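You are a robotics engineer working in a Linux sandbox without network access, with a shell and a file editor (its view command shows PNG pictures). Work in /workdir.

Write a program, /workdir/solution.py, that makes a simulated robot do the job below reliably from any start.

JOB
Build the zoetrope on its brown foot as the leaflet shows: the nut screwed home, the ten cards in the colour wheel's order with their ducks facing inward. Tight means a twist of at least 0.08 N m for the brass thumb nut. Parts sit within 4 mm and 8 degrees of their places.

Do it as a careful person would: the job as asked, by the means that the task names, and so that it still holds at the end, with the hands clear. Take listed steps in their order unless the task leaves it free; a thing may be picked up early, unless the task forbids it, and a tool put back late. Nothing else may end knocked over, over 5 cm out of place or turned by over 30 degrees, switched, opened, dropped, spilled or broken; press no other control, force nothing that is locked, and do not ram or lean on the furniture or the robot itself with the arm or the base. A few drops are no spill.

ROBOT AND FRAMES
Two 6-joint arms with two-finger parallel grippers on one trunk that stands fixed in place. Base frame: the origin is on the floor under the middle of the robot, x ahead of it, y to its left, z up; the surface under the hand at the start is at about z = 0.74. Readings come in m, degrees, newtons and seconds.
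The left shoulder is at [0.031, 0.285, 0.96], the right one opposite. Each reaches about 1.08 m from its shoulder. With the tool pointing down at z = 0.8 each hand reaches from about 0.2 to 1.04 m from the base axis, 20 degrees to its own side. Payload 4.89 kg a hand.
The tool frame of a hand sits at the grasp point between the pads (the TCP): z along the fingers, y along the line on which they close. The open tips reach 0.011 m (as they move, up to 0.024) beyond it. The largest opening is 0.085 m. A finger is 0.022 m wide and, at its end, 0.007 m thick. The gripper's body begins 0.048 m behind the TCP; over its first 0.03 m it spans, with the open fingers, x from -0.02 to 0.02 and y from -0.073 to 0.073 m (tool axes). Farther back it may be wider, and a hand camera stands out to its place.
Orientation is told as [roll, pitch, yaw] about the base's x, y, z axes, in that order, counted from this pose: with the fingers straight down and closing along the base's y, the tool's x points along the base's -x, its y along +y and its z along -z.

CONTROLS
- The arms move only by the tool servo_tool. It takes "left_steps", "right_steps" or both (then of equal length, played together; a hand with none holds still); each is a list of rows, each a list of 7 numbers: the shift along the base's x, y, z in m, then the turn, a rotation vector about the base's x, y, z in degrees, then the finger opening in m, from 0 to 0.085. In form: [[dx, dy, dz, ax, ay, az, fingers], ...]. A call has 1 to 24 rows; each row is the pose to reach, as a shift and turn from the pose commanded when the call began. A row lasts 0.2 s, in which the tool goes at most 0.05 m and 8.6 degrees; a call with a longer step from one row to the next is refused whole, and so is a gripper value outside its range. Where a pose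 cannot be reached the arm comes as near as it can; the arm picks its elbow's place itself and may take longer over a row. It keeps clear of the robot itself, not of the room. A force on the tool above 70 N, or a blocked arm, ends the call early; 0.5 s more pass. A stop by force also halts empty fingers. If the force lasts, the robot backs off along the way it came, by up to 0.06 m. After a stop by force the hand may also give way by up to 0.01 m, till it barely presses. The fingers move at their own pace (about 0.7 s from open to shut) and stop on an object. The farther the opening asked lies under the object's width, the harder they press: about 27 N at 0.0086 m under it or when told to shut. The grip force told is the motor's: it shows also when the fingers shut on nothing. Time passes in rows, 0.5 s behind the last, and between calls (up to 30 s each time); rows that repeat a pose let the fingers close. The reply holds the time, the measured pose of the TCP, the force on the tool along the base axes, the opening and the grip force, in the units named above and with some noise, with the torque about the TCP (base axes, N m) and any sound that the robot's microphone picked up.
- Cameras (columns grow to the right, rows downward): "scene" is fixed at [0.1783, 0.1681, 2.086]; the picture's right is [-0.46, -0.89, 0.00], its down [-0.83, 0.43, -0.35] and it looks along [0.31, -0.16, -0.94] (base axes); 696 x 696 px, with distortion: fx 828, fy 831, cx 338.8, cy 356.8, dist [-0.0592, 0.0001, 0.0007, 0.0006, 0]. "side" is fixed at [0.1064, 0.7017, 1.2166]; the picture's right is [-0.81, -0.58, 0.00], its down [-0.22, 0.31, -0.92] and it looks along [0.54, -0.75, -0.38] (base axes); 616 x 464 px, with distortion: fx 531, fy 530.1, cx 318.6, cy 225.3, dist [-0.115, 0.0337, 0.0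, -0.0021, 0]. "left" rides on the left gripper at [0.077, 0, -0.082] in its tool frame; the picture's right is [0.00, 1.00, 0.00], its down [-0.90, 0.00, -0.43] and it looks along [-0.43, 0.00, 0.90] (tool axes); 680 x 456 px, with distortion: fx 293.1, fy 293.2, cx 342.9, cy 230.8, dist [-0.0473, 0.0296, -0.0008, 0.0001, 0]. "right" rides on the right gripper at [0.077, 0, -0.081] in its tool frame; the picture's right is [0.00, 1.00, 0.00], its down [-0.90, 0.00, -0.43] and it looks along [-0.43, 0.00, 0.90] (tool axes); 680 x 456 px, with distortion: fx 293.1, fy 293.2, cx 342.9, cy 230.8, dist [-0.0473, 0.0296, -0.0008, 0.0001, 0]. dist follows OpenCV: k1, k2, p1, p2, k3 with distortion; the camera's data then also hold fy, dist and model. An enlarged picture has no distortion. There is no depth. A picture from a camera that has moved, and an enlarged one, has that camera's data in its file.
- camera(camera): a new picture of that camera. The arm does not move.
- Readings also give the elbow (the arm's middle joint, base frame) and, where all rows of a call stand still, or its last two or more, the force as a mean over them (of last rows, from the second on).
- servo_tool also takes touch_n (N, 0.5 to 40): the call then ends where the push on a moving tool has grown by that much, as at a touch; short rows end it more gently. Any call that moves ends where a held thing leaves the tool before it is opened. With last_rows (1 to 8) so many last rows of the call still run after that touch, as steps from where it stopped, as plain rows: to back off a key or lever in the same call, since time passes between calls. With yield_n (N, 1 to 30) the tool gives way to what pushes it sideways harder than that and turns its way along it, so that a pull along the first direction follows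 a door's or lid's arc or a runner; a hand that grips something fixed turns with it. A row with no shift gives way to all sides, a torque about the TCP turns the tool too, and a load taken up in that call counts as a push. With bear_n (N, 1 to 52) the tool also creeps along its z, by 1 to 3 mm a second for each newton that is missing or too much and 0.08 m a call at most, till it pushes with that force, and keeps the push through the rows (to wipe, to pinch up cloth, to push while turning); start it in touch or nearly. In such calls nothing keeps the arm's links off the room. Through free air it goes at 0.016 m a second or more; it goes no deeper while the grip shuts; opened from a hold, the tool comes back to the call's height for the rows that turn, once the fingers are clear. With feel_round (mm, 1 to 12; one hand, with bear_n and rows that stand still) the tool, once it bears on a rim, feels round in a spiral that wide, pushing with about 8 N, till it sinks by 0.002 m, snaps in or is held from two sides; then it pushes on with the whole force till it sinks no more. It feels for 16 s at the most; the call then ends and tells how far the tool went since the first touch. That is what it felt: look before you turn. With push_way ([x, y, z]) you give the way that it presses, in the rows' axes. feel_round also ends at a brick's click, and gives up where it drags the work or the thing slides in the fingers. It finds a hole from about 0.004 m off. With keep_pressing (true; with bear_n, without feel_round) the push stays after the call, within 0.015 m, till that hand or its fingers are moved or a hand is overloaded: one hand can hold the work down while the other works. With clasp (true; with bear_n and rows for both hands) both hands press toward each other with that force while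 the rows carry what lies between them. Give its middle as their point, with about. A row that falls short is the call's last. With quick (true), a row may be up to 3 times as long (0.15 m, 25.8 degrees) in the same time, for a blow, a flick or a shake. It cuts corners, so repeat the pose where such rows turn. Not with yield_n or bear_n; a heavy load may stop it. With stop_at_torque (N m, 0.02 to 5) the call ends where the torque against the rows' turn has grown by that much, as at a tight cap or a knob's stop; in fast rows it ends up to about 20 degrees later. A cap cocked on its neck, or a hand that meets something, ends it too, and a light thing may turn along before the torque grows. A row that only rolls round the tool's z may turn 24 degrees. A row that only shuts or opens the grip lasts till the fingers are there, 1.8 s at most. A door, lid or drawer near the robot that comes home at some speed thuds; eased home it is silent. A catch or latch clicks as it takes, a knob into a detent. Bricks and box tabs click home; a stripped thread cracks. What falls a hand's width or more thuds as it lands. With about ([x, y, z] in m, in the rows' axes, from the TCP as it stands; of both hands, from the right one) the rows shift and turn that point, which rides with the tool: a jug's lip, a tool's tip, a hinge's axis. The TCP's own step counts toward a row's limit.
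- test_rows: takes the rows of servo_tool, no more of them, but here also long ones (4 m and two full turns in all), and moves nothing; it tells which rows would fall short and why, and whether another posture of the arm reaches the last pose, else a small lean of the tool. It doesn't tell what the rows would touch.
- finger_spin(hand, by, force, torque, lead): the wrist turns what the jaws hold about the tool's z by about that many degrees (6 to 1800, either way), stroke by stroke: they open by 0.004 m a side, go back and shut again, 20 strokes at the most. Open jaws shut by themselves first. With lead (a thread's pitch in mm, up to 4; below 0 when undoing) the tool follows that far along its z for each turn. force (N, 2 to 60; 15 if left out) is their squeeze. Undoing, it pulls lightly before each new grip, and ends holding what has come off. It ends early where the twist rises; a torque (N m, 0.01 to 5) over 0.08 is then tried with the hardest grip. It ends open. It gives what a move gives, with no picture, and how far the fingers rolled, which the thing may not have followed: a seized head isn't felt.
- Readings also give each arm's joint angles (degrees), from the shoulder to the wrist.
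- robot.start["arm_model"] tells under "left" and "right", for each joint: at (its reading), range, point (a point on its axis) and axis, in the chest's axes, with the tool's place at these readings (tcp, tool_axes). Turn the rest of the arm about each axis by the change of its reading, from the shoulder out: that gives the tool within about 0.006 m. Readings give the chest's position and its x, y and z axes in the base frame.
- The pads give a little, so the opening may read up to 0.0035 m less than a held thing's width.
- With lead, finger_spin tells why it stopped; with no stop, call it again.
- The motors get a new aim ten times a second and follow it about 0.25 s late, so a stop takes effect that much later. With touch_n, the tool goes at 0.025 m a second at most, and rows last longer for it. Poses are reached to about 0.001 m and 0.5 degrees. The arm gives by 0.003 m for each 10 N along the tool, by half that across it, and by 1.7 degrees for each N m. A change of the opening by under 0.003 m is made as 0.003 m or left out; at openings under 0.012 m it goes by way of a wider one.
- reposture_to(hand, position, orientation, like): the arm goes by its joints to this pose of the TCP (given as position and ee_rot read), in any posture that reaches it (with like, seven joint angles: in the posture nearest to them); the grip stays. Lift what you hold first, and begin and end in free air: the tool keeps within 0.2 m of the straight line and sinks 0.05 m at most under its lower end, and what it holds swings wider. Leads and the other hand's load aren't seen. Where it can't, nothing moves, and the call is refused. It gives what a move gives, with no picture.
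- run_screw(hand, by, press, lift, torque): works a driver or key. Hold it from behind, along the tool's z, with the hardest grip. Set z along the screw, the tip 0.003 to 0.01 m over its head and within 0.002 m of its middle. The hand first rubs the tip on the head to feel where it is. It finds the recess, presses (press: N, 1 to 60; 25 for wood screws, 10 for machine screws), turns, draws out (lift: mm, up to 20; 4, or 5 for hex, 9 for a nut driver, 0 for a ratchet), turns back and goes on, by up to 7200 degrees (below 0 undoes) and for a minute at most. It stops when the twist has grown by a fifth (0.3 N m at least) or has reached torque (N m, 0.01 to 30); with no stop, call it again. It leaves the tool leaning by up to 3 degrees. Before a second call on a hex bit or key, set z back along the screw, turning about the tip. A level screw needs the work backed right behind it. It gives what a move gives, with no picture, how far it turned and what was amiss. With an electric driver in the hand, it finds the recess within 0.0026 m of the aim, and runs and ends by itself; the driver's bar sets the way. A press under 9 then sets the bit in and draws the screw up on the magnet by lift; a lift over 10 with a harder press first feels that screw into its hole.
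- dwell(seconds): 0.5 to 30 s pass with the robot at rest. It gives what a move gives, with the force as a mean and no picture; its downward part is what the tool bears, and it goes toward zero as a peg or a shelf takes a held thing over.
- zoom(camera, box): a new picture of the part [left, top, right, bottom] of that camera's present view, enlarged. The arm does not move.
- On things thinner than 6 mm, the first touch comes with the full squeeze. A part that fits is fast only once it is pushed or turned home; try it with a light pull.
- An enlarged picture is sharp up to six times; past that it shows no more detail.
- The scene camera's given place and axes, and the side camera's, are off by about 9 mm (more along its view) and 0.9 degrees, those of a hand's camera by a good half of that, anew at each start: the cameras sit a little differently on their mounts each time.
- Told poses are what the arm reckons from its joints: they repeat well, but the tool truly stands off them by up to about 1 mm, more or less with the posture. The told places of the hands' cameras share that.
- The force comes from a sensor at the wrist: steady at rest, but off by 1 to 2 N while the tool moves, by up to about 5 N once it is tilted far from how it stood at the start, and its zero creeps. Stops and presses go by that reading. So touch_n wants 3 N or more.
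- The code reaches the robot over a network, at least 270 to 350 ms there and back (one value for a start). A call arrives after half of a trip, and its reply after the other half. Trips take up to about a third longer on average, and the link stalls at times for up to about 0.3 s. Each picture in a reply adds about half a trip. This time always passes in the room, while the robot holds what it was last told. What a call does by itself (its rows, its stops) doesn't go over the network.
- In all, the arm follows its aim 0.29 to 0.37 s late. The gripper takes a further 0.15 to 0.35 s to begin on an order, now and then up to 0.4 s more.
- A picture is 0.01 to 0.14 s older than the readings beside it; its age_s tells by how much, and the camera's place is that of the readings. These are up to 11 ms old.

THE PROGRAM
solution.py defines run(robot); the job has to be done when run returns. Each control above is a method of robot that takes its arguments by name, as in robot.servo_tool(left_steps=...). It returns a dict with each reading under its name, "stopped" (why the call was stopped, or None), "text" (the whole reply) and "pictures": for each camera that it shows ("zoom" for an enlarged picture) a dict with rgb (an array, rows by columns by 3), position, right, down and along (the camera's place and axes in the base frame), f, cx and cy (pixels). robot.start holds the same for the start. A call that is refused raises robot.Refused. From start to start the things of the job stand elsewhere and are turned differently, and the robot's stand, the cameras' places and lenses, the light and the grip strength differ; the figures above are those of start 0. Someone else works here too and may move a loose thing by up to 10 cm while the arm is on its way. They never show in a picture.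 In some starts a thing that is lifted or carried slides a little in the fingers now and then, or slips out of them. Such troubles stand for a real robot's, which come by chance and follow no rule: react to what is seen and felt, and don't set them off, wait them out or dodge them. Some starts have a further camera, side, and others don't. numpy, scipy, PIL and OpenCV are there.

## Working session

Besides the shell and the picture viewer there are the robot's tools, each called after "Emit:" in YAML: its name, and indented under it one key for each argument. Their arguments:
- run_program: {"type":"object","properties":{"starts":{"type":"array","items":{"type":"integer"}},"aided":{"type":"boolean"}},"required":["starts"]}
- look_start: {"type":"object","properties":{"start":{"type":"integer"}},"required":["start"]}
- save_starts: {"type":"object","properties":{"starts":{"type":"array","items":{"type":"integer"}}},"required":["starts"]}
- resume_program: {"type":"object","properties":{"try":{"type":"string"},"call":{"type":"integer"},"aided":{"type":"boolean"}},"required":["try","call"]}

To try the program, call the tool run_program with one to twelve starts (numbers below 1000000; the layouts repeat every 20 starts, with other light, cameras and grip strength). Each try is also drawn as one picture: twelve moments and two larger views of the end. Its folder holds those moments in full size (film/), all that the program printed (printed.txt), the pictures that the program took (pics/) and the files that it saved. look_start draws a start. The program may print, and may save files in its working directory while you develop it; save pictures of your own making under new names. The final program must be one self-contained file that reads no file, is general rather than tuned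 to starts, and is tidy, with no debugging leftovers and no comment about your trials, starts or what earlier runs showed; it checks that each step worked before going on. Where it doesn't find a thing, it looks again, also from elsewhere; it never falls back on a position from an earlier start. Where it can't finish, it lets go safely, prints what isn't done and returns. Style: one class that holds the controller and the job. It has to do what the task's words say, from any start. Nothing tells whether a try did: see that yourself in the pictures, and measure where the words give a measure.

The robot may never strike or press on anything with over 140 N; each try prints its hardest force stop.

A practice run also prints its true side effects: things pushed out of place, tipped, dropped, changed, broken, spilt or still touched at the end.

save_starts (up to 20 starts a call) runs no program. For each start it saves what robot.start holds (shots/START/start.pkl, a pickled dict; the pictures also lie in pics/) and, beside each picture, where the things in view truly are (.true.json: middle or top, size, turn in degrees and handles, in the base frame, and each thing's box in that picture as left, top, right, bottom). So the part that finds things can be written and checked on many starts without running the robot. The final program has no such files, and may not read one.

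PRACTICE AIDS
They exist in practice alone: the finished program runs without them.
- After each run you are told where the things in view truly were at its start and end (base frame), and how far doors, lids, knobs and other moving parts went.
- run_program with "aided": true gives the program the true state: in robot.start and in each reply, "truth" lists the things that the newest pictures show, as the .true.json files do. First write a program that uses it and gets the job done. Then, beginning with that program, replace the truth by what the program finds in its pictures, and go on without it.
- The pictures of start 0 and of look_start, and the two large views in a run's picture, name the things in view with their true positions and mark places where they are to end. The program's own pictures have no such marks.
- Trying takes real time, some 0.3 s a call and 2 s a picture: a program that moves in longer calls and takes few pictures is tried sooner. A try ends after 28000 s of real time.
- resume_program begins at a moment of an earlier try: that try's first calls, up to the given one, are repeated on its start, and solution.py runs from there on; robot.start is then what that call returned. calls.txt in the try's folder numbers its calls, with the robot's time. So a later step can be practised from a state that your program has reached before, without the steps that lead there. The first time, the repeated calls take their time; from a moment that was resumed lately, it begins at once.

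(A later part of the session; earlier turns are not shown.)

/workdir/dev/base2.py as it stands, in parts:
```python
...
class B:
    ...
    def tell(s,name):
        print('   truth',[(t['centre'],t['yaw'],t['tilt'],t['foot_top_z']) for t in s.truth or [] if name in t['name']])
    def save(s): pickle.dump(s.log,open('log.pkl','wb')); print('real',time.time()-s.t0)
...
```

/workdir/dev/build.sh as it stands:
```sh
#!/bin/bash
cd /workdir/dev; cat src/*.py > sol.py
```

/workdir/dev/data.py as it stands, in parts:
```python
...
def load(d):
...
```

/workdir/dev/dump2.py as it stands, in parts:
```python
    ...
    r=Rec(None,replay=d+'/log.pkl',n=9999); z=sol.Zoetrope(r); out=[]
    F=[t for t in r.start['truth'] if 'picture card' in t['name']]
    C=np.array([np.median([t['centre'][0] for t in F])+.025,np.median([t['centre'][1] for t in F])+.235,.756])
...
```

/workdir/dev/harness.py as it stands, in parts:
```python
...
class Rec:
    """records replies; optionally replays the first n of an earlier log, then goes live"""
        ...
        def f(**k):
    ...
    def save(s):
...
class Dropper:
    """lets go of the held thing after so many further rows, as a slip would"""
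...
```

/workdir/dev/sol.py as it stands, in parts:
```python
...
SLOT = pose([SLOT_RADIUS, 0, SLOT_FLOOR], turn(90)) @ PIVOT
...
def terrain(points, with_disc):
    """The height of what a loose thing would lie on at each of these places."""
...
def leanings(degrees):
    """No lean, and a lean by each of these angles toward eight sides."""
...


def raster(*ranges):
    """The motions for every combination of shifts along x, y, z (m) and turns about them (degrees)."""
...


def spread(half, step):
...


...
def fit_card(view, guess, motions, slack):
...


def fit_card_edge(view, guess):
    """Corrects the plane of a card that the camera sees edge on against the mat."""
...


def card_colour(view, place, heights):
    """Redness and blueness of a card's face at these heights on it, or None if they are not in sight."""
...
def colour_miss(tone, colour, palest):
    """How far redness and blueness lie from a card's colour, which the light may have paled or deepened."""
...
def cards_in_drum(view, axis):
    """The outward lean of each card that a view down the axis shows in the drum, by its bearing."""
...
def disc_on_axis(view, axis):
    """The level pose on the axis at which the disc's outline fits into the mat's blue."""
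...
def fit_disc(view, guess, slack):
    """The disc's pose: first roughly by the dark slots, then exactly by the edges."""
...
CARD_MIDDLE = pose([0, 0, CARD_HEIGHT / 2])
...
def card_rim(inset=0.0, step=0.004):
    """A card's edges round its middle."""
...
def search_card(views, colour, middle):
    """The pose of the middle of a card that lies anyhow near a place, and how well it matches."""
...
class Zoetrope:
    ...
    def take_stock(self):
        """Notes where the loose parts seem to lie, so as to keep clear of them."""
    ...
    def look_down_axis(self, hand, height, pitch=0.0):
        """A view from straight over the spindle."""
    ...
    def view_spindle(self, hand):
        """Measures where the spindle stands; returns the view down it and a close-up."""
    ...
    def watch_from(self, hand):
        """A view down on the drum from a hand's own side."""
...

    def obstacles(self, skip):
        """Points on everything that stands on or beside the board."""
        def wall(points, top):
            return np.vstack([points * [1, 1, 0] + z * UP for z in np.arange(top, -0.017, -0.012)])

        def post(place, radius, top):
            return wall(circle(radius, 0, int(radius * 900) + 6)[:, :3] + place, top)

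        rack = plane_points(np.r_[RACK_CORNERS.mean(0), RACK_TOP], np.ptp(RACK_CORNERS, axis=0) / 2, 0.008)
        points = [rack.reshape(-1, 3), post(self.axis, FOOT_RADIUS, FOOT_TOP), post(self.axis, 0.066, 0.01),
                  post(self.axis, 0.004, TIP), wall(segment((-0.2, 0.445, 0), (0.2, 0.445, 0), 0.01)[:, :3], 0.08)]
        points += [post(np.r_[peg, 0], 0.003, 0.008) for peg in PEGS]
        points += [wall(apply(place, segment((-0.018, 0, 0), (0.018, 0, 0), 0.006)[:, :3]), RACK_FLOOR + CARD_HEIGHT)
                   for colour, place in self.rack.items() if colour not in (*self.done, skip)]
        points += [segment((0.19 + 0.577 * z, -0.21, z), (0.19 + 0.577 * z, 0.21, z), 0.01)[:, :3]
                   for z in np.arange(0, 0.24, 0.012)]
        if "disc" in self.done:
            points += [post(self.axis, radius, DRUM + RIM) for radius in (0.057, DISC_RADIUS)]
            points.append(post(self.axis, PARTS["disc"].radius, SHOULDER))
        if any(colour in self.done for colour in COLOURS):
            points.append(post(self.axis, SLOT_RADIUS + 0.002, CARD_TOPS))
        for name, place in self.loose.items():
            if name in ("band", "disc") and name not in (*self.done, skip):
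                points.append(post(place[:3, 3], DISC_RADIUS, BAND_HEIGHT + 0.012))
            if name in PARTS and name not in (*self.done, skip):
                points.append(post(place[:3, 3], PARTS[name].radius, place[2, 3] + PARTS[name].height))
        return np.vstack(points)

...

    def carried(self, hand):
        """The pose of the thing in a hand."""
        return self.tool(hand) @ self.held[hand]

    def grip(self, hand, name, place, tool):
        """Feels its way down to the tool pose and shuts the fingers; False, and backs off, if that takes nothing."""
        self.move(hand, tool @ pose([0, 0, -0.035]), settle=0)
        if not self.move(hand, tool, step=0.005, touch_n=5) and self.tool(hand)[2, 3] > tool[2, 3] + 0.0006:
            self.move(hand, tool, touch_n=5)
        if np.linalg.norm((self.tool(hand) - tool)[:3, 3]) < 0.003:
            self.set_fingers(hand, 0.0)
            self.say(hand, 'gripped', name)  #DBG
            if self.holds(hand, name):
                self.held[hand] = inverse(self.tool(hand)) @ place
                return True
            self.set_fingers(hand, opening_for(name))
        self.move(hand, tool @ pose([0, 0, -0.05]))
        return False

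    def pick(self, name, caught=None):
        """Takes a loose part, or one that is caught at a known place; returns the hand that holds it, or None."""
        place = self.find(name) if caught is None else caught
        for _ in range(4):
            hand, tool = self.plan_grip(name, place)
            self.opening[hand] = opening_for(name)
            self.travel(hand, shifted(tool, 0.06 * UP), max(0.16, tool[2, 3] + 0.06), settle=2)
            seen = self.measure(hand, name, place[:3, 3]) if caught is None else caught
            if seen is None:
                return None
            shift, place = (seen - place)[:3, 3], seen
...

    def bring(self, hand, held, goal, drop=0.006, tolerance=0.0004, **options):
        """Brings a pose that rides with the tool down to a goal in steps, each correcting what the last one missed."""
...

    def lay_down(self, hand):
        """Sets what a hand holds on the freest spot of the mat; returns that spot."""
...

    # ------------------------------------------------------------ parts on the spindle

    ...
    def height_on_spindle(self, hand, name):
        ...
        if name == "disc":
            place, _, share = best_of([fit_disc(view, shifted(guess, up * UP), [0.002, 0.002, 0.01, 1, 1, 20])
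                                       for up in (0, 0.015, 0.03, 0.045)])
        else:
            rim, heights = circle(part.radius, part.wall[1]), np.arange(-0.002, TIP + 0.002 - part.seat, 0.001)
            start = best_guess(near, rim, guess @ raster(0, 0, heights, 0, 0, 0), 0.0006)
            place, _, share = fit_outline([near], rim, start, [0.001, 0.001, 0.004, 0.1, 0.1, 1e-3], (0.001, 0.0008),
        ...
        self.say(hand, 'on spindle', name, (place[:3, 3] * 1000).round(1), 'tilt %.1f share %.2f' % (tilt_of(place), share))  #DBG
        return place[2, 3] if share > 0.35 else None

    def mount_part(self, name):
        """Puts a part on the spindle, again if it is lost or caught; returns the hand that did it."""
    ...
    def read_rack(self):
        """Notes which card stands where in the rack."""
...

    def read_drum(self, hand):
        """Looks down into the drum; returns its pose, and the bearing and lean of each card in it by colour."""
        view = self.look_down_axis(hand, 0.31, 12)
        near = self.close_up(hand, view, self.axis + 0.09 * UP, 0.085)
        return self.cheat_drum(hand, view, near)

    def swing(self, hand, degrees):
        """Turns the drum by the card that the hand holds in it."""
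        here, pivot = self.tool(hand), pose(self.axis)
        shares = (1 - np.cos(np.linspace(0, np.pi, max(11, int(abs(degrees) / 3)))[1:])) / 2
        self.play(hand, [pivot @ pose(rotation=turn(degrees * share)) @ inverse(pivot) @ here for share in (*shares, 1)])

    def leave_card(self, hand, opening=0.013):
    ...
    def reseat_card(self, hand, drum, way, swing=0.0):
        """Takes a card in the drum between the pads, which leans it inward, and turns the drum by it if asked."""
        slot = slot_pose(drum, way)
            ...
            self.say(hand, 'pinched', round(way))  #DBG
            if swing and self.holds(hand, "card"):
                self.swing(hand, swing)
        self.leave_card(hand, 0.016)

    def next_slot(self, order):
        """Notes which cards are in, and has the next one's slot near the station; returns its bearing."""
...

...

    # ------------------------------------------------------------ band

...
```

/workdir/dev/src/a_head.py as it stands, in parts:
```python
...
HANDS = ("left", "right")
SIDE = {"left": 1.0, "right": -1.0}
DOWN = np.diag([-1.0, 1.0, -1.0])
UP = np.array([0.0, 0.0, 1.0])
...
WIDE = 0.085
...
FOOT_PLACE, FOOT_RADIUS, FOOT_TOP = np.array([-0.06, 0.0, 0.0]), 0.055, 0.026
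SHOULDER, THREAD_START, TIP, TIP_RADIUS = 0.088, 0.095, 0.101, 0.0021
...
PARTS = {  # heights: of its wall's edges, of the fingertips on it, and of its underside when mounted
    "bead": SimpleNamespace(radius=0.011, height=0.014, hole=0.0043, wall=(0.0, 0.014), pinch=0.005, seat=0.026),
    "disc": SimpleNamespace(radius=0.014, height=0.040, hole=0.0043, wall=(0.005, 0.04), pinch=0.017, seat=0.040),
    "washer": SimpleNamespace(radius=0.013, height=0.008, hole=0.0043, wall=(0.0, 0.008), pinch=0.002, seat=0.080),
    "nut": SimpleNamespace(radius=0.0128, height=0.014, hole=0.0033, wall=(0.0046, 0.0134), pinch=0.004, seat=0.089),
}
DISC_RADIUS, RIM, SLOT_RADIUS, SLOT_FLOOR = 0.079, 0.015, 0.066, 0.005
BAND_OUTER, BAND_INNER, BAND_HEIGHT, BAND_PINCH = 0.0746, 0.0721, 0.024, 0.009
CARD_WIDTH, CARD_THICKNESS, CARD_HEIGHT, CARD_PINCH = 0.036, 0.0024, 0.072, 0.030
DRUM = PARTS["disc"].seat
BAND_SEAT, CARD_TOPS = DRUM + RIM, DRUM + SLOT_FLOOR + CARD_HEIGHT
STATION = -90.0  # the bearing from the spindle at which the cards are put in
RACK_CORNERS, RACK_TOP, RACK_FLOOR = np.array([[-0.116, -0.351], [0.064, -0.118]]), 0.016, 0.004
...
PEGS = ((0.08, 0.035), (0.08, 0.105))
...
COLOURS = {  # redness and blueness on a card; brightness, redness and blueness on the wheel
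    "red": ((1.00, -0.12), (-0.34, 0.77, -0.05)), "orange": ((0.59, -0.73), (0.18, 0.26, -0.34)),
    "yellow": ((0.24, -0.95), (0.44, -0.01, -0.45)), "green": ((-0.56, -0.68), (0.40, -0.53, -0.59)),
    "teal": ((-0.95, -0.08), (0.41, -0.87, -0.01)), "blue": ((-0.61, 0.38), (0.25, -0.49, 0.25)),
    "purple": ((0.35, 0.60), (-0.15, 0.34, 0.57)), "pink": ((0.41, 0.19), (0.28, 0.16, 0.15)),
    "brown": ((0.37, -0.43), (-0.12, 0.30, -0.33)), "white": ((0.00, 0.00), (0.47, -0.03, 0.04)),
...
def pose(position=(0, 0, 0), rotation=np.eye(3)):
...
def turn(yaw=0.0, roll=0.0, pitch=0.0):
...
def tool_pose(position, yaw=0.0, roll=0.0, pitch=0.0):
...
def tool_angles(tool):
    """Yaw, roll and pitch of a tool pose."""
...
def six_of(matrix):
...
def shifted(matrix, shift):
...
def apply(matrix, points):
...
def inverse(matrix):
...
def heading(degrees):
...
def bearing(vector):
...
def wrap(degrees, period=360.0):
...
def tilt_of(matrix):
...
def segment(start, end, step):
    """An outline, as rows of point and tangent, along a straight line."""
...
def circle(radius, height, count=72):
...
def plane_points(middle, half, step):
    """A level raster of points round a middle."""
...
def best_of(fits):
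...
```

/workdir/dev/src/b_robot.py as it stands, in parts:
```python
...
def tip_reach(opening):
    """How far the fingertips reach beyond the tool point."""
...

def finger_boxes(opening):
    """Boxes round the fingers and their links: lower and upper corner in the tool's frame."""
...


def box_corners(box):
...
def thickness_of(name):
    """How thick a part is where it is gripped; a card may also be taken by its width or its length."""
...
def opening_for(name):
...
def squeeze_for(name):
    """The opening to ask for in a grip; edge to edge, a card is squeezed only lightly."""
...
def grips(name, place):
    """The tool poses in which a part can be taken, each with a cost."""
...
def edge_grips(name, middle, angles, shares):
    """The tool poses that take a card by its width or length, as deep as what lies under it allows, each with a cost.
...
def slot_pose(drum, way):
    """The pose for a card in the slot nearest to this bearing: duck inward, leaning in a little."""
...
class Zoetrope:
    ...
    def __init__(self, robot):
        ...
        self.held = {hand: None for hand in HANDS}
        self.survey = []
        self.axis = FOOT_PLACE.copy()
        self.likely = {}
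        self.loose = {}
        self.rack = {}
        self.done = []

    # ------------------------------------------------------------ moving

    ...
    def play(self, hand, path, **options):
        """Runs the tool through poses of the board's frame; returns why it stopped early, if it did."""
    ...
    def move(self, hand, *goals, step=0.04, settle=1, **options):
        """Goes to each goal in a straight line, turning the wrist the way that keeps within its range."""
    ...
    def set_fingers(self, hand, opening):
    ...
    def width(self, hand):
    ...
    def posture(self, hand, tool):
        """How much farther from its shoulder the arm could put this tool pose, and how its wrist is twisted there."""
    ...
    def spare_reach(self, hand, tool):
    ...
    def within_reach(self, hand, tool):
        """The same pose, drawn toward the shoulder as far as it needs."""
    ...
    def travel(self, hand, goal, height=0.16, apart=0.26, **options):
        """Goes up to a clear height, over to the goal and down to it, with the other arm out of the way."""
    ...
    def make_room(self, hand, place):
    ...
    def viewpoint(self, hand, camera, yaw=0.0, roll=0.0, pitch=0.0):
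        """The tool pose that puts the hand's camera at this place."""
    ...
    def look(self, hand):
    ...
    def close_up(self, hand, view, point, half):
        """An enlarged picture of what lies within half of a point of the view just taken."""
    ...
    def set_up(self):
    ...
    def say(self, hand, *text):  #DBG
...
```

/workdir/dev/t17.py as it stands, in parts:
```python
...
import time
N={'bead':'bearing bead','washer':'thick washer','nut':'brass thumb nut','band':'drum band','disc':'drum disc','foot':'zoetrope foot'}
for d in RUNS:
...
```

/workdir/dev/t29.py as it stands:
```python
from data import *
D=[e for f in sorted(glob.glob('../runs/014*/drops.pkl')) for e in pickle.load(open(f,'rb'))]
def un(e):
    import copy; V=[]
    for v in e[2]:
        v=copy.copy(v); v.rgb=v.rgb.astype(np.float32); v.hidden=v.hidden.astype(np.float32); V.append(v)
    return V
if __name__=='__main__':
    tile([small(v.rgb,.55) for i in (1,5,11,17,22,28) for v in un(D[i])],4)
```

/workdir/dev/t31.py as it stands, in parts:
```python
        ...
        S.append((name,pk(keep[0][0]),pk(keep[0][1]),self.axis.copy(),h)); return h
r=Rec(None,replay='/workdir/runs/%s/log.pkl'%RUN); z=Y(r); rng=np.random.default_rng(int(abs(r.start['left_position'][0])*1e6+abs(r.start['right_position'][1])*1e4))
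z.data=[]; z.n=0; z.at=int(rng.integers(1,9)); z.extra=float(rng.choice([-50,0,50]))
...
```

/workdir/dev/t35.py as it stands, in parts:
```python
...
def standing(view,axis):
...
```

```bash
cd /workdir/dev; cat > ed.py <<'E'
def sub(p,old,new,count=1):
    p='/workdir/dev/src/'+p; s=open(p).read(); assert old in s,(p,old); open(p,'w').write(s.replace(old,new,count))
def cut(p,a,b,new):
    p='/workdir/dev/src/'+p; s=open(p).read(); i=s.index(a); j=s.index(b,i); open(p,'w').write(s[:i]+new+s[j:])
E
python - <<'E'
from ed import *
p='c_job.py'
cut(p,'    def obstacles(self','    def carried(','''    def obstacles(self, skip=None):
        """Points on everything that stands on or beside the board."""
        def wall(points, top):
            return np.vstack([points * [1, 1, 0] + z * UP for z in np.arange(top, -0.017, -0.01)])

        def post(place, radius, top):
            return wall(circle(radius, 0, int(radius * 900) + 6)[:, :3] + place, top)

        def fence(corners, top):
            return wall(np.vstack([segment(a, b, 0.006)[:, :3] for a, b in zip(corners, corners[1:])]), top)

        (x0, y0), (x1, y1) = RACK_CORNERS
        card = np.array([[-0.02, 0, 0], [0.02, 0, 0]])
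        points = [fence([(x0, y0, 0), (x0, y1, 0), (x1, y1, 0), (x1, y0, 0), (x0, y0, 0)], RACK_TOP - 0.004),
                  fence([(-0.2, 0.445, 0), (0.2, 0.445, 0)], 0.08), post(self.axis, 0.004, TIP),
                  post(self.axis, FOOT_RADIUS, FOOT_TOP), post(self.axis, 0.066, 0.01)]
        points += [post(np.r_[peg, 0], 0.003, 0.008) for peg in PEGS]
        points += [fence(apply(place, card), RACK_FLOOR + CARD_HEIGHT) for place in self.rack.values()]
        points += [fence(apply(pose(self.axis, turn(way)) @ SLOT, card), CARD_TOPS) for way in self.standing]
        points += [segment((0.19 + 0.577 * z, -0.21, z), (0.19 + 0.577 * z, 0.21, z), 0.01)[:, :3]
                   for z in np.arange(0, 0.24, 0.012)]
        if "disc" in self.done:
            points += [post(self.axis, radius, DRUM + RIM) for radius in (0.057, DISC_RADIUS)]
            points.append(post(self.axis, PARTS["disc"].radius, TIP))
        for name, place in self.loose.items():
            if name in ("band", "disc") and name not in (*self.done, skip):
                points += [post(place[:3, 3], radius, BAND_HEIGHT + 0.012) for radius in (0.03, DISC_RADIUS)]
            if name in PARTS and name not in (*self.done, skip):
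                points.append(post(place[:3, 3], PARTS[name].radius, place[2, 3] + PARTS[name].height))
        return np.vstack(points)

    def clearance(self, hand, tool, opening, points):
        """The least distance from the gripper and its camera to these points, or from all but its fingers to the board."""
        camera = self.mount[hand][:3, 3]
        boxes = np.array(finger_boxes(opening) + [[(-0.042, -0.05, -0.28), (0.042, 0.05, -0.075)],
                                                  [camera - (0.04, 0.025, 0.03), camera + (0.022, 0.025, 0.016)]])
        corners = apply(tool, np.vstack([box_corners(box) for box in boxes[4:]]))
        local = apply(inverse(tool), points)[:, None]
        gaps = np.linalg.norm(np.maximum(np.maximum(boxes[:, 0] - local, local - boxes[:, 1]), 0), axis=-1)
        return min(gaps.min(), (corners[:, 2] - terrain(corners, False)).min())

    def plan_grip(self, name, options, hands=HANDS):
        """Of tool poses with their costs, the one with the most room and reach to spare; None if none is in reach."""
        best, points = None, self.obstacles(name)
        if options:
            points = points[np.argsort(np.linalg.norm(points - options[0][0][:3, 3], axis=1))[:4000]]
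        for hand, (tool, cost) in product(hands, options):
            hover = tool @ pose([0, 0, -0.06])
            spare, twist = min(self.spare_reach(hand, tool), self.spare_reach(hand, hover)), self.twist(hand, tool)
            cost += 0.003 * twist + 10 * max(0, 0.05 - spare) - 3 * SIDE[hand] * tool[1, 3]
            if spare < 0.01 or twist > 150 or abs(tool_angles(tool)[0]) > 165 or best and cost > best.cost:
                continue
            room = self.clearance(hand, tool, opening_for(name), points)
            sight = np.linspace(apply(tool, [0, 0, 0.012]), apply(hover, self.mount[hand][:3, 3]), 16)
            cost += 300 * max(0, 0.012 - room) + 3000 * max(0, 0.002 - room)
            cost += 100 * max(0, 0.016 - np.linalg.norm(points[:, None] - sight, axis=-1).min()) * (name in self.loose)
            if not best or cost < best.cost:
                best = SimpleNamespace(name=name, hand=hand, tool=tool, cost=cost, room=room)
        print('plan', name, len(options), best and (best.hand, tool_angles(best.tool).round(), 'cost %.2f clear %.1f spare %.0f' % (best.cost, 1000 * best.room, 1000 * self.spare_reach(best.hand, best.tool))))  #DBG
        return best

    def holds(self, hand, name):
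        return max(thickness_of(name) - 0.0045, squeeze_for(name) + 0.001) < self.width(hand) < thickness_of(name) + 0.003

''')
sub(p,'''            self.set_fingers(hand, 0.0)
            self.say(hand, 'gripped', name)  #DBG
            if self.holds(hand, name):
                self.held[hand] = inverse(self.tool(hand)) @ place
''','''            self.set_fingers(hand, squeeze_for(name))
            self.say(hand, 'gripped', name)  #DBG
            if self.holds(hand, name):
                self.held[hand], self.load[hand] = inverse(self.tool(hand)) @ place, name
''')
sub(p,'''            hand, tool = self.plan_grip(name, place)
''','''            plan = self.plan_grip(name, grips(name, place))
            if plan is None:
                raise RuntimeError(f"the {name} lies out of reach")
            hand, tool = plan.hand, plan.tool
''')
cut(p,'    def lay_down(','    # ------------------------------------------------------------ parts on the spindle','''    def free_spot(self):
        """A clear place on the mat that both hands reach."""
        spots = plane_points(np.array([-0.02, 0.1, 0]), (0.1, 0.16), 0.02).reshape(-1, 3)
        room = np.linalg.norm((spots[:, None] - self.obstacles())[..., :2], axis=-1).min(1)
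        reach = [min(self.spare_reach(hand, tool_pose(spot + 0.1 * UP)) for hand in HANDS) for spot in spots]
        return spots[(np.minimum(room, 0.11) + 2 * np.minimum(reach, 0.02)).argmax()]

    def lay_down(self, hand):
        """Sets what a hand holds on a free spot, as flat as the arm can; returns that spot."""
        name, held, spot = self.load[hand], self.held[hand], self.free_spot()
        is_card = name in ("card", "width", "length")
        shape = apply(held, apply(CARD_MIDDLE, card_rim()[:, :3]) if is_card else np.zeros((1, 3)))
        options = []
        for lean, yaw in product(leanings([15, 30, 45]), range(0, 360, 15)):
            tool = pose(rotation=lean @ turn(yaw) @ DOWN)
            points, up = apply(tool, shape), (tool @ held)[2, 1 if is_card else 2]
            options.append((shifted(tool, spot - np.r_[points.mean(0)[:2], points[:, 2].min()]),
                            0.2 * np.degrees(np.arccos(min(1, max(up, -0.97 * up * is_card))))))
        plan = self.plan_grip(name, options, [hand])
        if plan is None:
            raise RuntimeError("there is no free spot within reach")
        self.travel(hand, shifted(plan.tool, 0.02 * UP), 0.21, settle=2)
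        self.move(hand, shifted(plan.tool, -0.001 * UP), step=0.003, touch_n=4)
        self.say(hand, 'laid down', (spot * 1000).round())  #DBG
        self.set_fingers(hand, min(self.width(hand) + 0.016, WIDE))
        self.move(hand, self.tool(hand) @ pose([0, 0, -0.06]), step=0.012)
        return spot

''')
cut(p,'''            place, _, share = best_of([fit_disc(view, shifted(guess, up * UP)''','        else:\n            rim, heights','''            place, _, share = fit_disc(view, disc_on_axis(view, self.axis), [0.002, 0.002, 0.006, 1, 1, 20])
''')
sub(p,"        return place[2, 3] if share > 0.35 else None","        return place[2, 3] if share > 0.3 else None")
cut(p,'    def read_drum(','    def swing(','''    def read_drum(self, hand):
        """Looks down into the drum and notes where cards stand in it; returns the drum's pose."""
        near = self.close_up(hand, self.look_down_axis(hand, 0.31, 12), self.axis + 0.09 * UP, 0.09)
        self.standing = cards_in_drum(near, self.axis)
        self.say(hand, 'standing', self.standing)  #DBG
        drum = pose(self.axis + DRUM * UP, turn(min(self.standing, default=0)))
        return drum if self.standing else fit_disc(near, drum, [0.0015, 0.0015, 0.0005, 0.8, 0.8, 20])[0]

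''')
sub(p,'''        self.play(hand, [pivot @ pose(rotation=turn(degrees * share)) @ inverse(pivot) @ here for share in (*shares, 1)])
''','''        return self.play(hand, [pivot @ pose(rotation=turn(degrees * share)) @ inverse(pivot) @ here
                                for share in (*shares, 1)])
''')
sub(p,'''"""Takes a card in the drum between the pads, which leans it inward, and turns the drum by it if asked."""''','''"""Takes a card in the drum between the pads, which leans it inward; if asked, turns the drum by it."""''')
sub(p,'''            if swing and self.holds(hand, "card"):
''','''            if swing and self.holds(hand, "card"):
                self.move(hand, self.tool(hand) @ pose([0, 0, 0.009]), step=0.0015, touch_n=4)
''')
cut(p,'    def next_slot(','    # ------------------------------------------------------------ band','''    def next_slot(self, hand, order):
        """Notes which cards are in, and has the next one's slot near the station; returns its bearing."""
        for _ in range(5):
            drum = self.read_drum(hand)
            ends = [way for way in self.standing if (way - 36) % 360 not in self.standing]
            if len(ends) > 1:
                continue
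            self.done = [step for step in self.done if step not in order] + order[:len(self.standing)]
            if not ends:
                return bearing(slot_pose(drum, STATION)[:3, 3] - self.axis)
            off = wrap(STATION + 36 - ends[0])
            if abs(off) < 18:
                return STATION - off
            self.reseat_card(hand, drum, ends[0], np.clip(off, -90, 90))
        raise RuntimeError("the cards in the drum are not as they should be")

    def take_card(self, colour):
        """Grips a card in the rack with the right hand."""
        place = self.rack.pop(colour)
        tool, self.lost = place @ TOP_GRIP, place[:3, 3]
        self.opening["right"] = opening_for("card")
        self.travel("right", shifted(tool, 0.04 * UP), 0.155, settle=2, apart=0.15)
        self.look("right")
        if not self.grip("right", "card", place, tool):
            return False
        self.held["right"] = pose([0, 0, self.tool("right")[2, 3] - RACK_FLOOR], DOWN)
        return True

    def measure_card(self, watch, edge_on):
        """Finds where the card sits in the right hand's fingers, by a view of its face and one of its edge."""
        guess = self.carried("right")
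        near = self.close_up("left", watch, apply(guess, 0.025 * UP), 0.06)
        motions = raster(spread(0.008, 0.001), 0, np.arange(-0.028, 0.01, 0.001), 0, spread(12, 2), 0)
        place, _, share = fit_card(near, guess, motions, [0.005, 0.0002, 0.02, 0.2, 8, 0.2])
        place, _, edge = fit_card_edge(edge_on, place if share > 0.4 else guess)
        self.say("right", 'card', (six_of(inverse(guess) @ place) * [1e3, 1e3, 1e3, 57.3, 57.3, 57.3]).round(1), 'share %.2f %.2f' % (share, edge))  #DBG
        self.held["right"] = inverse(self.tool("right")) @ place

    def insert_card(self, watch, way):
        """Puts the right hand's card into the slot at this bearing; returns that slot, or None if the card is lost."""
        hand, guess = "right", pose(self.axis + DRUM * UP, turn(way))
        outside = shifted(slot_pose(guess, way), 0.028 * UP + 0.02 * heading(way))
        for attempt in range(6):
            if not self.move(hand, self.tool(hand) @ pose([0, 0, -0.016]), step=0.005, settle=0):
                tool = outside @ inverse(self.held[hand])
                self.travel(hand, tool, tool[2, 3] + 0.028, settle=2, apart=0.15)
            if not self.holds(hand, "card"):
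                return None
            near = self.close_up(hand, self.look(hand), self.axis + (DRUM + RIM) * UP, 0.095)
            drum, _, share = fit_disc(near, guess, [0.0015, 0.0015, 0.0005, 0.8, 0.8, 20])
            self.say(hand, 'drum', (drum[:3, 3] * 1000).round(1), 'yaw %.1f tilt %.1f share %.2f' % (wrap(bearing(drum[:3, 0]) - way, 36), tilt_of(drum), share))  #DBG
            slot = slot_pose(drum, way)
            self.measure_card(watch, near)
            aim = slot @ pose([0, (0, 0, 0.0008, -0.0008, 0.0016, -0.0016)[attempt], 0.012])
            if self.bring(hand, self.held[hand], aim, 0.008, touch_n=4):
                self.move(hand, self.carried(hand) @ pose([0, 0, -0.0135]) @ inverse(self.held[hand]),
                          step=0.0015, touch_n=4)
            self.say(hand, 'in slot', ((inverse(slot) @ self.carried(hand))[:3, 3] * 1000).round(1))  #DBG
            if not self.holds(hand, "card"):
                return None
            if np.linalg.norm((self.carried(hand) - slot)[:3, 3]) < 0.0025:
                return slot
        raise RuntimeError("a card would not go into its slot")

    def set_card(self, colour, watch, way, last):
        """Puts the held card in and turns the next slot to the station; True if it is then seen to stand there."""
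        slot = self.insert_card(watch, way)
        self.lost = self.tool("right")[:3, 3]
        if slot is None:
            self.set_fingers("right", opening_for("card"))
            return False
        stopped = not last and self.swing("right", STATION + 36 - bearing(slot[:3, 3] - self.axis))
        place = self.carried("right")
        self.leave_card("right")
        seen = card_colour(self.close_up("left", watch, place[:3, 3], 0.06), place, (0.013, 0.015, 0.017))
        print('   seen', colour, seen, None if seen is None else colour_miss(seen, colour, 0.8).round(2))  #DBG
        return not stopped and seen is not None and colour_miss(seen, colour, 0.8) < 0.3

    def set_cards(self, order):
        for _ in range(10):
            way, watch = self.next_slot("right", order), None
            rest = [colour for colour in order if colour not in self.done]
            if not rest:
                return
            for colour in rest:
                if colour not in self.rack or not self.take_card(colour):
                    self.recover_card(colour)
                    way, watch = self.next_slot("left", order), None
                watch = watch or self.watch_from("left")
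                if not self.set_card(colour, watch, way, colour == order[-1]):
                    self.say("right", 'ANOMALY', colour)  #DBG
                    break
                self.done.append(colour)
                way = STATION
        raise RuntimeError("the cards could not all be put in")

    def straighten_cards(self, hand):
        """Leans inward every card that leans out, where it would catch the band."""
        for _ in range(4):
            drum = self.read_drum(hand)
            ways = [way for way, lean in self.standing.items() if lean > 1.2]
            for way in ways:
                self.reseat_card(hand, drum, way)
            if not ways:
                return

    # ------------------------------------------------------------ a card that has fallen

    def circle_round(self, point, half):
        """Close-ups of a place from five sides."""
        hand, views = "left" if point[1] > 0.1 else "right", []
        self.opening[hand] = WIDE
        middle = np.clip(-self.posture(hand, tool_pose(point))[1], -25, 25)
        for yaw in middle + np.array([-140, -70, 0, 70, 140]):
            camera = np.minimum(point * [1, 1, 0] - 0.17 * heading(yaw) + 0.25 * UP, [0.2, 1, 1])
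            self.travel(hand, self.within_reach(hand, self.viewpoint(hand, camera, yaw)), settle=2)
            views.append(self.close_up(hand, self.look(hand), point, half))
        return views

    def find_card(self, colour):
        """The pose of the middle of a card that has fallen."""
        point = self.lost * [1, 1, 0]
        for half in (0.14, 0.06):
            views = self.circle_round(point, half)
            place, share, score = search_card(views, colour, point)
            self.note(colour, views, point, place, share)  #DBG
            point = place[:3, 3]
        return place

    def hand_over(self):
        """Passes the card that the left hand holds by its width to the right hand; True if that then holds it."""
        held = self.held["left"]
        card = pose([-0.07, 0.15, 0.13], turn(-25, 45) @ turn(0 if held[2, 1] < 0 else 180))
        self.make_room("right", pose(self.axis))
        self.travel("left", card @ inverse(held), 0.2, settle=2, apart=0)
        if not self.holds("left", "width"):
            return False
        card = self.carried("left")
        self.opening["right"] = 0.026
        self.travel("right", card @ TOP_GRIP @ pose([0, 0, -0.05]), 0.24, apart=0)
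        if not self.grip("right", "card", card, card @ TOP_GRIP):
            return False
        self.held["right"] = inverse(TOP_GRIP)
        self.set_fingers("left", 0.056)
        self.move("left", self.tool("left") @ pose([0, 0, -0.07]), step=0.02)
        return self.holds("right", "card")

    def plan_rescue(self, middle):
        """The most direct grip that there is room for: ready for the drum, ready to hand over, or any."""
        upright = middle @ inverse(CARD_MIDDLE) @ TOP_GRIP
        plans = [self.plan_grip("card", [(upright, 0.0)] * int(tilt_of(upright) > 145), ["right"]),
                 self.plan_grip("width", edge_grips("width", middle, (90, 270), (-0.5,)), ["left"])]
        for plan in plans:
            if plan and plan.room > 0.003:
                return plan, True
        plans = [self.plan_grip(name, edge_grips(name, middle, range(0, 360, 15), spread(1, 0.25)))
                 for name in ("width", "length")]
        return min(filter(None, plans), key=lambda plan: plan.cost, default=None), False

    def recover_card(self, colour):
        """Gets a fallen card back into the right hand, by way of a free spot and the left hand if need be."""
        for _ in range(7):
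            middle = self.find_card(colour)
            plan, ready = self.plan_rescue(middle)
            if plan is None:
                continue
            hand, self.lost = plan.hand, middle[:3, 3]
            self.opening[hand] = opening_for(plan.name)
            self.travel(hand, plan.tool @ pose([0, 0, -0.07]), 0.17, settle=2)
            self.look(hand)
            if not self.grip(hand, plan.name, middle @ inverse(CARD_MIDDLE), plan.tool):
                continue
            outward = (middle[:3, 3] - self.axis) * [1, 1, 0]
            outward *= 0.15 * (0.07 < np.linalg.norm(outward) < 0.125)
            self.move(hand, shifted(self.tool(hand), 0.025 * UP + outward), step=0.005, touch_n=5)
            if ready and self.holds(hand, plan.name) and (hand == "right" or self.hand_over()):
                return
            self.lost = self.lay_down(hand) if self.holds(hand, plan.name) else self.tool(hand)[:3, 3]
        raise RuntimeError(f"the {colour} card fell and could not be taken up again")

''')
sub('b_robot.py','''        self.rack = {}
''','''        self.rack = {}
        self.standing = {}
        self.lost = None
''')
sub('b_robot.py','''        self.survey = []
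        self.axis''','''        self.load = {}
        self.survey = []
        self.axis''')
sub('b_robot.py','def finger_boxes(','''TOP_GRIP = tool_pose([0, 0, CARD_HEIGHT - CARD_PINCH + tip_reach(0)])  # the tool on a card, in the card's frame


def finger_boxes(''')
sub('a_head.py','0.072, 0.030','0.072, 0.026')
E
./build.sh; cp sol.py sol016.py; cat > ../solution.py <<'E'
import sys, traceback, pickle, copy
sys.path.insert(0,'/workdir/dev')
from sol016 import *
from harness import Rec, Dropper
np.set_printoptions(precision=4,suppress=True,linewidth=200)
def pk(v):
    v=copy.copy(v); v.rgb=v.rgb.astype(np.uint8); v.hidden=v.hidden.astype(np.uint8); return v
class Z(Zoetrope):
    def note(self,colour,views,point,place,share):
        C=np.array(self.robot.truth['bearing bead']['centre'])-self.axis; C[2]=.756
        T=[{**t,'p':np.array(t['centre'])-C} for t in self.robot.now if t['name']=='picture card']
        t=T[list(COLOURS).index(colour)] if len(T)==10 else min(T,key=lambda t:np.linalg.norm(t['p']-place[:3,3]))
        err=np.linalg.norm(t['p']-place[:3,3])
        print('FOUND',self.robot.k,colour,len(T),(place[:3,3]*1000).round(),'err %.1f share %.2f'%(err*1e3,share),(t['p']*1000).round(),t['yaw'],t['tilt'],t['foot_top_z'])
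        pickle.dump((colour,point,[pk(v) for v in views],t,dict(self.rack),dict(self.standing),self.axis,self.board,self.mount),self.f); self.f.flush()
        if err>.03: place[:3,3]=t['p']
        self.err=err
    def find_card(self,colour):
        place=super().find_card(colour)
        if self.err>.005: raise RuntimeError('bad fit')
        return place
    def build(self):
        self.set_up(); self.read_rack()
        self.travel("right", self.within_reach("right", tool_pose([0.09, -0.2, 0.23])))
        self.survey.append(self.look("right")); self.take_stock(); self.view_spindle("right")
        for name in ("bead","disc"):
            self.mount_part(name); self.done.append(name)
        order=[str(c) for c in self.rng.permutation(list(COLOURS))]; left=order[:6]
        for i,colour in enumerate(left):
            way=self.next_slot("right",order); watch=self.watch_from("left"); n=len(self.standing)
            if not self.take_card(colour): print('no card',colour); continue
            if i%2: self.dropper.hand="right"; self.dropper.left=int(self.rng.integers(5,24))
            if self.set_card(colour,watch,way,False): continue
            self.next_slot("right",order)
            if len(self.standing)>n: continue
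            try: self.recover_card(colour)
            except RuntimeError as e: print('GIVE UP',e); continue
            way=self.next_slot("left",order); print('RECOVERED',self.set_card(colour,self.watch_from("left"),way,False))
def run(robot):
    keep=sys.stdout; sys.stdout=open('dbg.txt','w',buffering=1); msg='ok'
    d=Dropper(robot); r=Rec(d); z=Z(r); z.dropper=d; z.rng=np.random.default_rng(int(abs(r.start['left_position'][0])*1e6+abs(r.start['right_position'][1])*1e4)); z.f=open('found.pkl','wb')
    try: z.run()
    except Exception as e: traceback.print_exc(file=sys.stdout); msg=repr(e)
    r.save(); sys.stdout=keep; print(msg, z.done[-1:])
E
cat > t36.py <<'E'
from t29 import *
import time
R=pickle.load(open('R.pkl','rb')) 
class A(Zoetrope):
    def __init__(s):
        s.board={h:pose([.68,.035,.756]) for h in HANDS}; s.mount={h:pose([.077,0,-.082]) for h in HANDS}; s.axis=FOOT_PLACE; s.loose={'band':pose([.1,.3,0])}; s.done=['bead','disc']; s.standing={w:0 for w in (306,342,18,54)}
z=A(); print(z.free_spot())
for i,e in enumerate(D):
    P,s,sc=search_card(un(e),e[0],e[1])
    if np.linalg.norm(P[:3,3]-e[3]['p'])>.004: continue
    z.rack={c:p for k,(c,p) in enumerate(e[5].items()) if any(np.linalg.norm(t['p']-p[:3,3]-.036*UP)<.003 for t in e[4]) and c!=e[0]}
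    t=time.time(); print('--',i,e[0],(P[:3,3]*1e3).round(),e[3]['tilt']); z.plan_rescue(P); print('%.1fs'%(time.time()-t))
E
python t36.py
```

```text
Traceback (most recent call last):
  File "/workdir/dev/t36.py", line 7, in <module>
    z=A(); print(z.free_spot())
                 ~~~~~~~~~~~^^
  File "/workdir/dev/sol.py", line 1187, in free_spot
    room = np.linalg.norm((spots[:, None] - self.obstacles())[..., :2], axis=-1).min(1)
                                            ~~~~~~~~~~~~~~^^
  File "/workdir/dev/sol.py", line 1073, in obstacles
    points += [fence(apply(place, card), RACK_FLOOR + CARD_HEIGHT) for place in self.rack.values()]
                                                                                ^^^^^^^^^
AttributeError: 'A' object has no attribute 'rack'
```

```bash
cd /workdir; ls; ls dev dev/src; wc -l dev/src/*.py; cat solution.py
```

```text
dev
pics
runs
shots
solution.py
start0
dev:
C.pkl
D.pkl
R.pkl
__pycache__
base.py
base2.py
build.sh
calls.py
cams9.pkl
d1.txt
d2.txt
data.py
dump.py
dump2.py
ed.py
edge_401.pkl
edge_407.pkl
edge_408.pkl
edge_409.pkl
edge_416.pkl
edge_418.pkl
harness.py
lean.py
m.jpg
m2.jpg
mont.py
nut.py
o1.png
o16.png
o3.png
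scene_0.jpg
scene_12.jpg
scene_18.jpg
scene_6.jpg
set2_221.pkl
set2_222.pkl
set2_223.pkl
set2_224.pkl
set2_226.pkl
set2_228.pkl
set2_230.pkl
set2_233.pkl
set2_238.pkl
set_221.pkl
set_222.pkl
set_223.pkl
set_224.pkl
set_226.pkl
set_228.pkl
set_229.pkl
set_230.pkl
set_231.pkl
set_233.pkl
set_238.pkl
sheet.py
side_0.jpg
side_12.jpg
side_18.jpg
side_6.jpg
slides.py
sol.py
sol012.py
sol015.py
sol016.py
src
src_old
t1.py
t10.py
t11.py
t12.py
t13.py
t14.py
t15.py
t16.py
t17.py
t18.py
t19.py
t2.py
t20.py
t21.py
t22.py
t23.py
t24.py
t25.py
t26.py
t27.py
t28.py
t29.py
t3.py
t30.py
t31.py
t32.py
t33.py
t34.py
t35.py
t36.py
t4.py
t5.py
t6.py
t7.py
t8.py
t9.py
tr.py
vis.py

dev/src:
a_head.py
a_parts.py
a_search.py
b_robot.py
c_job.py
  247 dev/src/a_head.py
  318 dev/src/a_parts.py
   64 dev/src/a_search.py
  338 dev/src/b_robot.py
  728 dev/src/c_job.py
 1695 total
import sys, traceback, pickle, copy
sys.path.insert(0,'/workdir/dev')
from sol016 import *
from harness import Rec, Dropper
np.set_printoptions(precision=4,suppress=True,linewidth=200)
def pk(v):
    v=copy.copy(v); v.rgb=v.rgb.astype(np.uint8); v.hidden=v.hidden.astype(np.uint8); return v
class Z(Zoetrope):
    def note(self,colour,views,point,place,share):
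        C=np.array(self.robot.truth['bearing bead']['centre'])-self.axis; C[2]=.756
        T=[{**t,'p':np.array(t['centre'])-C} for t in self.robot.now if t['name']=='picture card']
        t=T[list(COLOURS).index(colour)] if len(T)==10 else min(T,key=lambda t:np.linalg.norm(t['p']-place[:3,3]))
        err=np.linalg.norm(t['p']-place[:3,3])
        print('FOUND',self.robot.k,colour,len(T),(place[:3,3]*1000).round(),'err %.1f share %.2f'%(err*1e3,share),(t['p']*1000).round(),t['yaw'],t['tilt'],t['foot_top_z'])
        pickle.dump((colour,point,[pk(v) for v in views],t,dict(self.rack),dict(self.standing),self.axis,self.board,self.mount),self.f); self.f.flush()
        if err>.03: place[:3,3]=t['p']
        self.err=err
    def find_card(self,colour):
        place=super().find_card(colour)
        if self.err>.005: raise RuntimeError('bad fit')
        return place
    def build(self):
        self.set_up(); self.read_rack()
        self.travel("right", self.within_reach("right", tool_pose([0.09, -0.2, 0.23])))
        self.survey.append(self.look("right")); self.take_stock(); self.view_spindle("right")
        for name in ("bead","disc"):
            self.mount_part(name); self.done.append(name)
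        order=[str(c) for c in self.rng.permutation(list(COLOURS))]; left=order[:6]
        for i,colour in enumerate(left):
            way=self.next_slot("right",order); watch=self.watch_from("left"); n=len(self.standing)
            if not self.take_card(colour): print('no card',colour); continue
            if i%2: self.dropper.hand="right"; self.dropper.left=int(self.rng.integers(5,24))
            if self.set_card(colour,watch,way,False): continue
            self.next_slot("right",order)
            if len(self.standing)>n: continue
            try: self.recover_card(colour)
            except RuntimeError as e: print('GIVE UP',e); continue
            way=self.next_slot("left",order); print('RECOVERED',self.set_card(colour,self.watch_from("left"),way,False))
def run(robot):
    keep=sys.stdout; sys.stdout=open('dbg.txt','w',buffering=1); msg='ok'
    d=Dropper(robot); r=Rec(d); z=Z(r); z.dropper=d; z.rng=np.random.default_rng(int(abs(r.start['left_position'][0])*1e6+abs(r.start['right_position'][1])*1e4)); z.f=open('found.pkl','wb')
    try: z.run()
    except Exception as e: traceback.print_exc(file=sys.stdout); msg=repr(e)
    r.save(); sys.stdout=keep; print(msg, z.done[-1:])
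```

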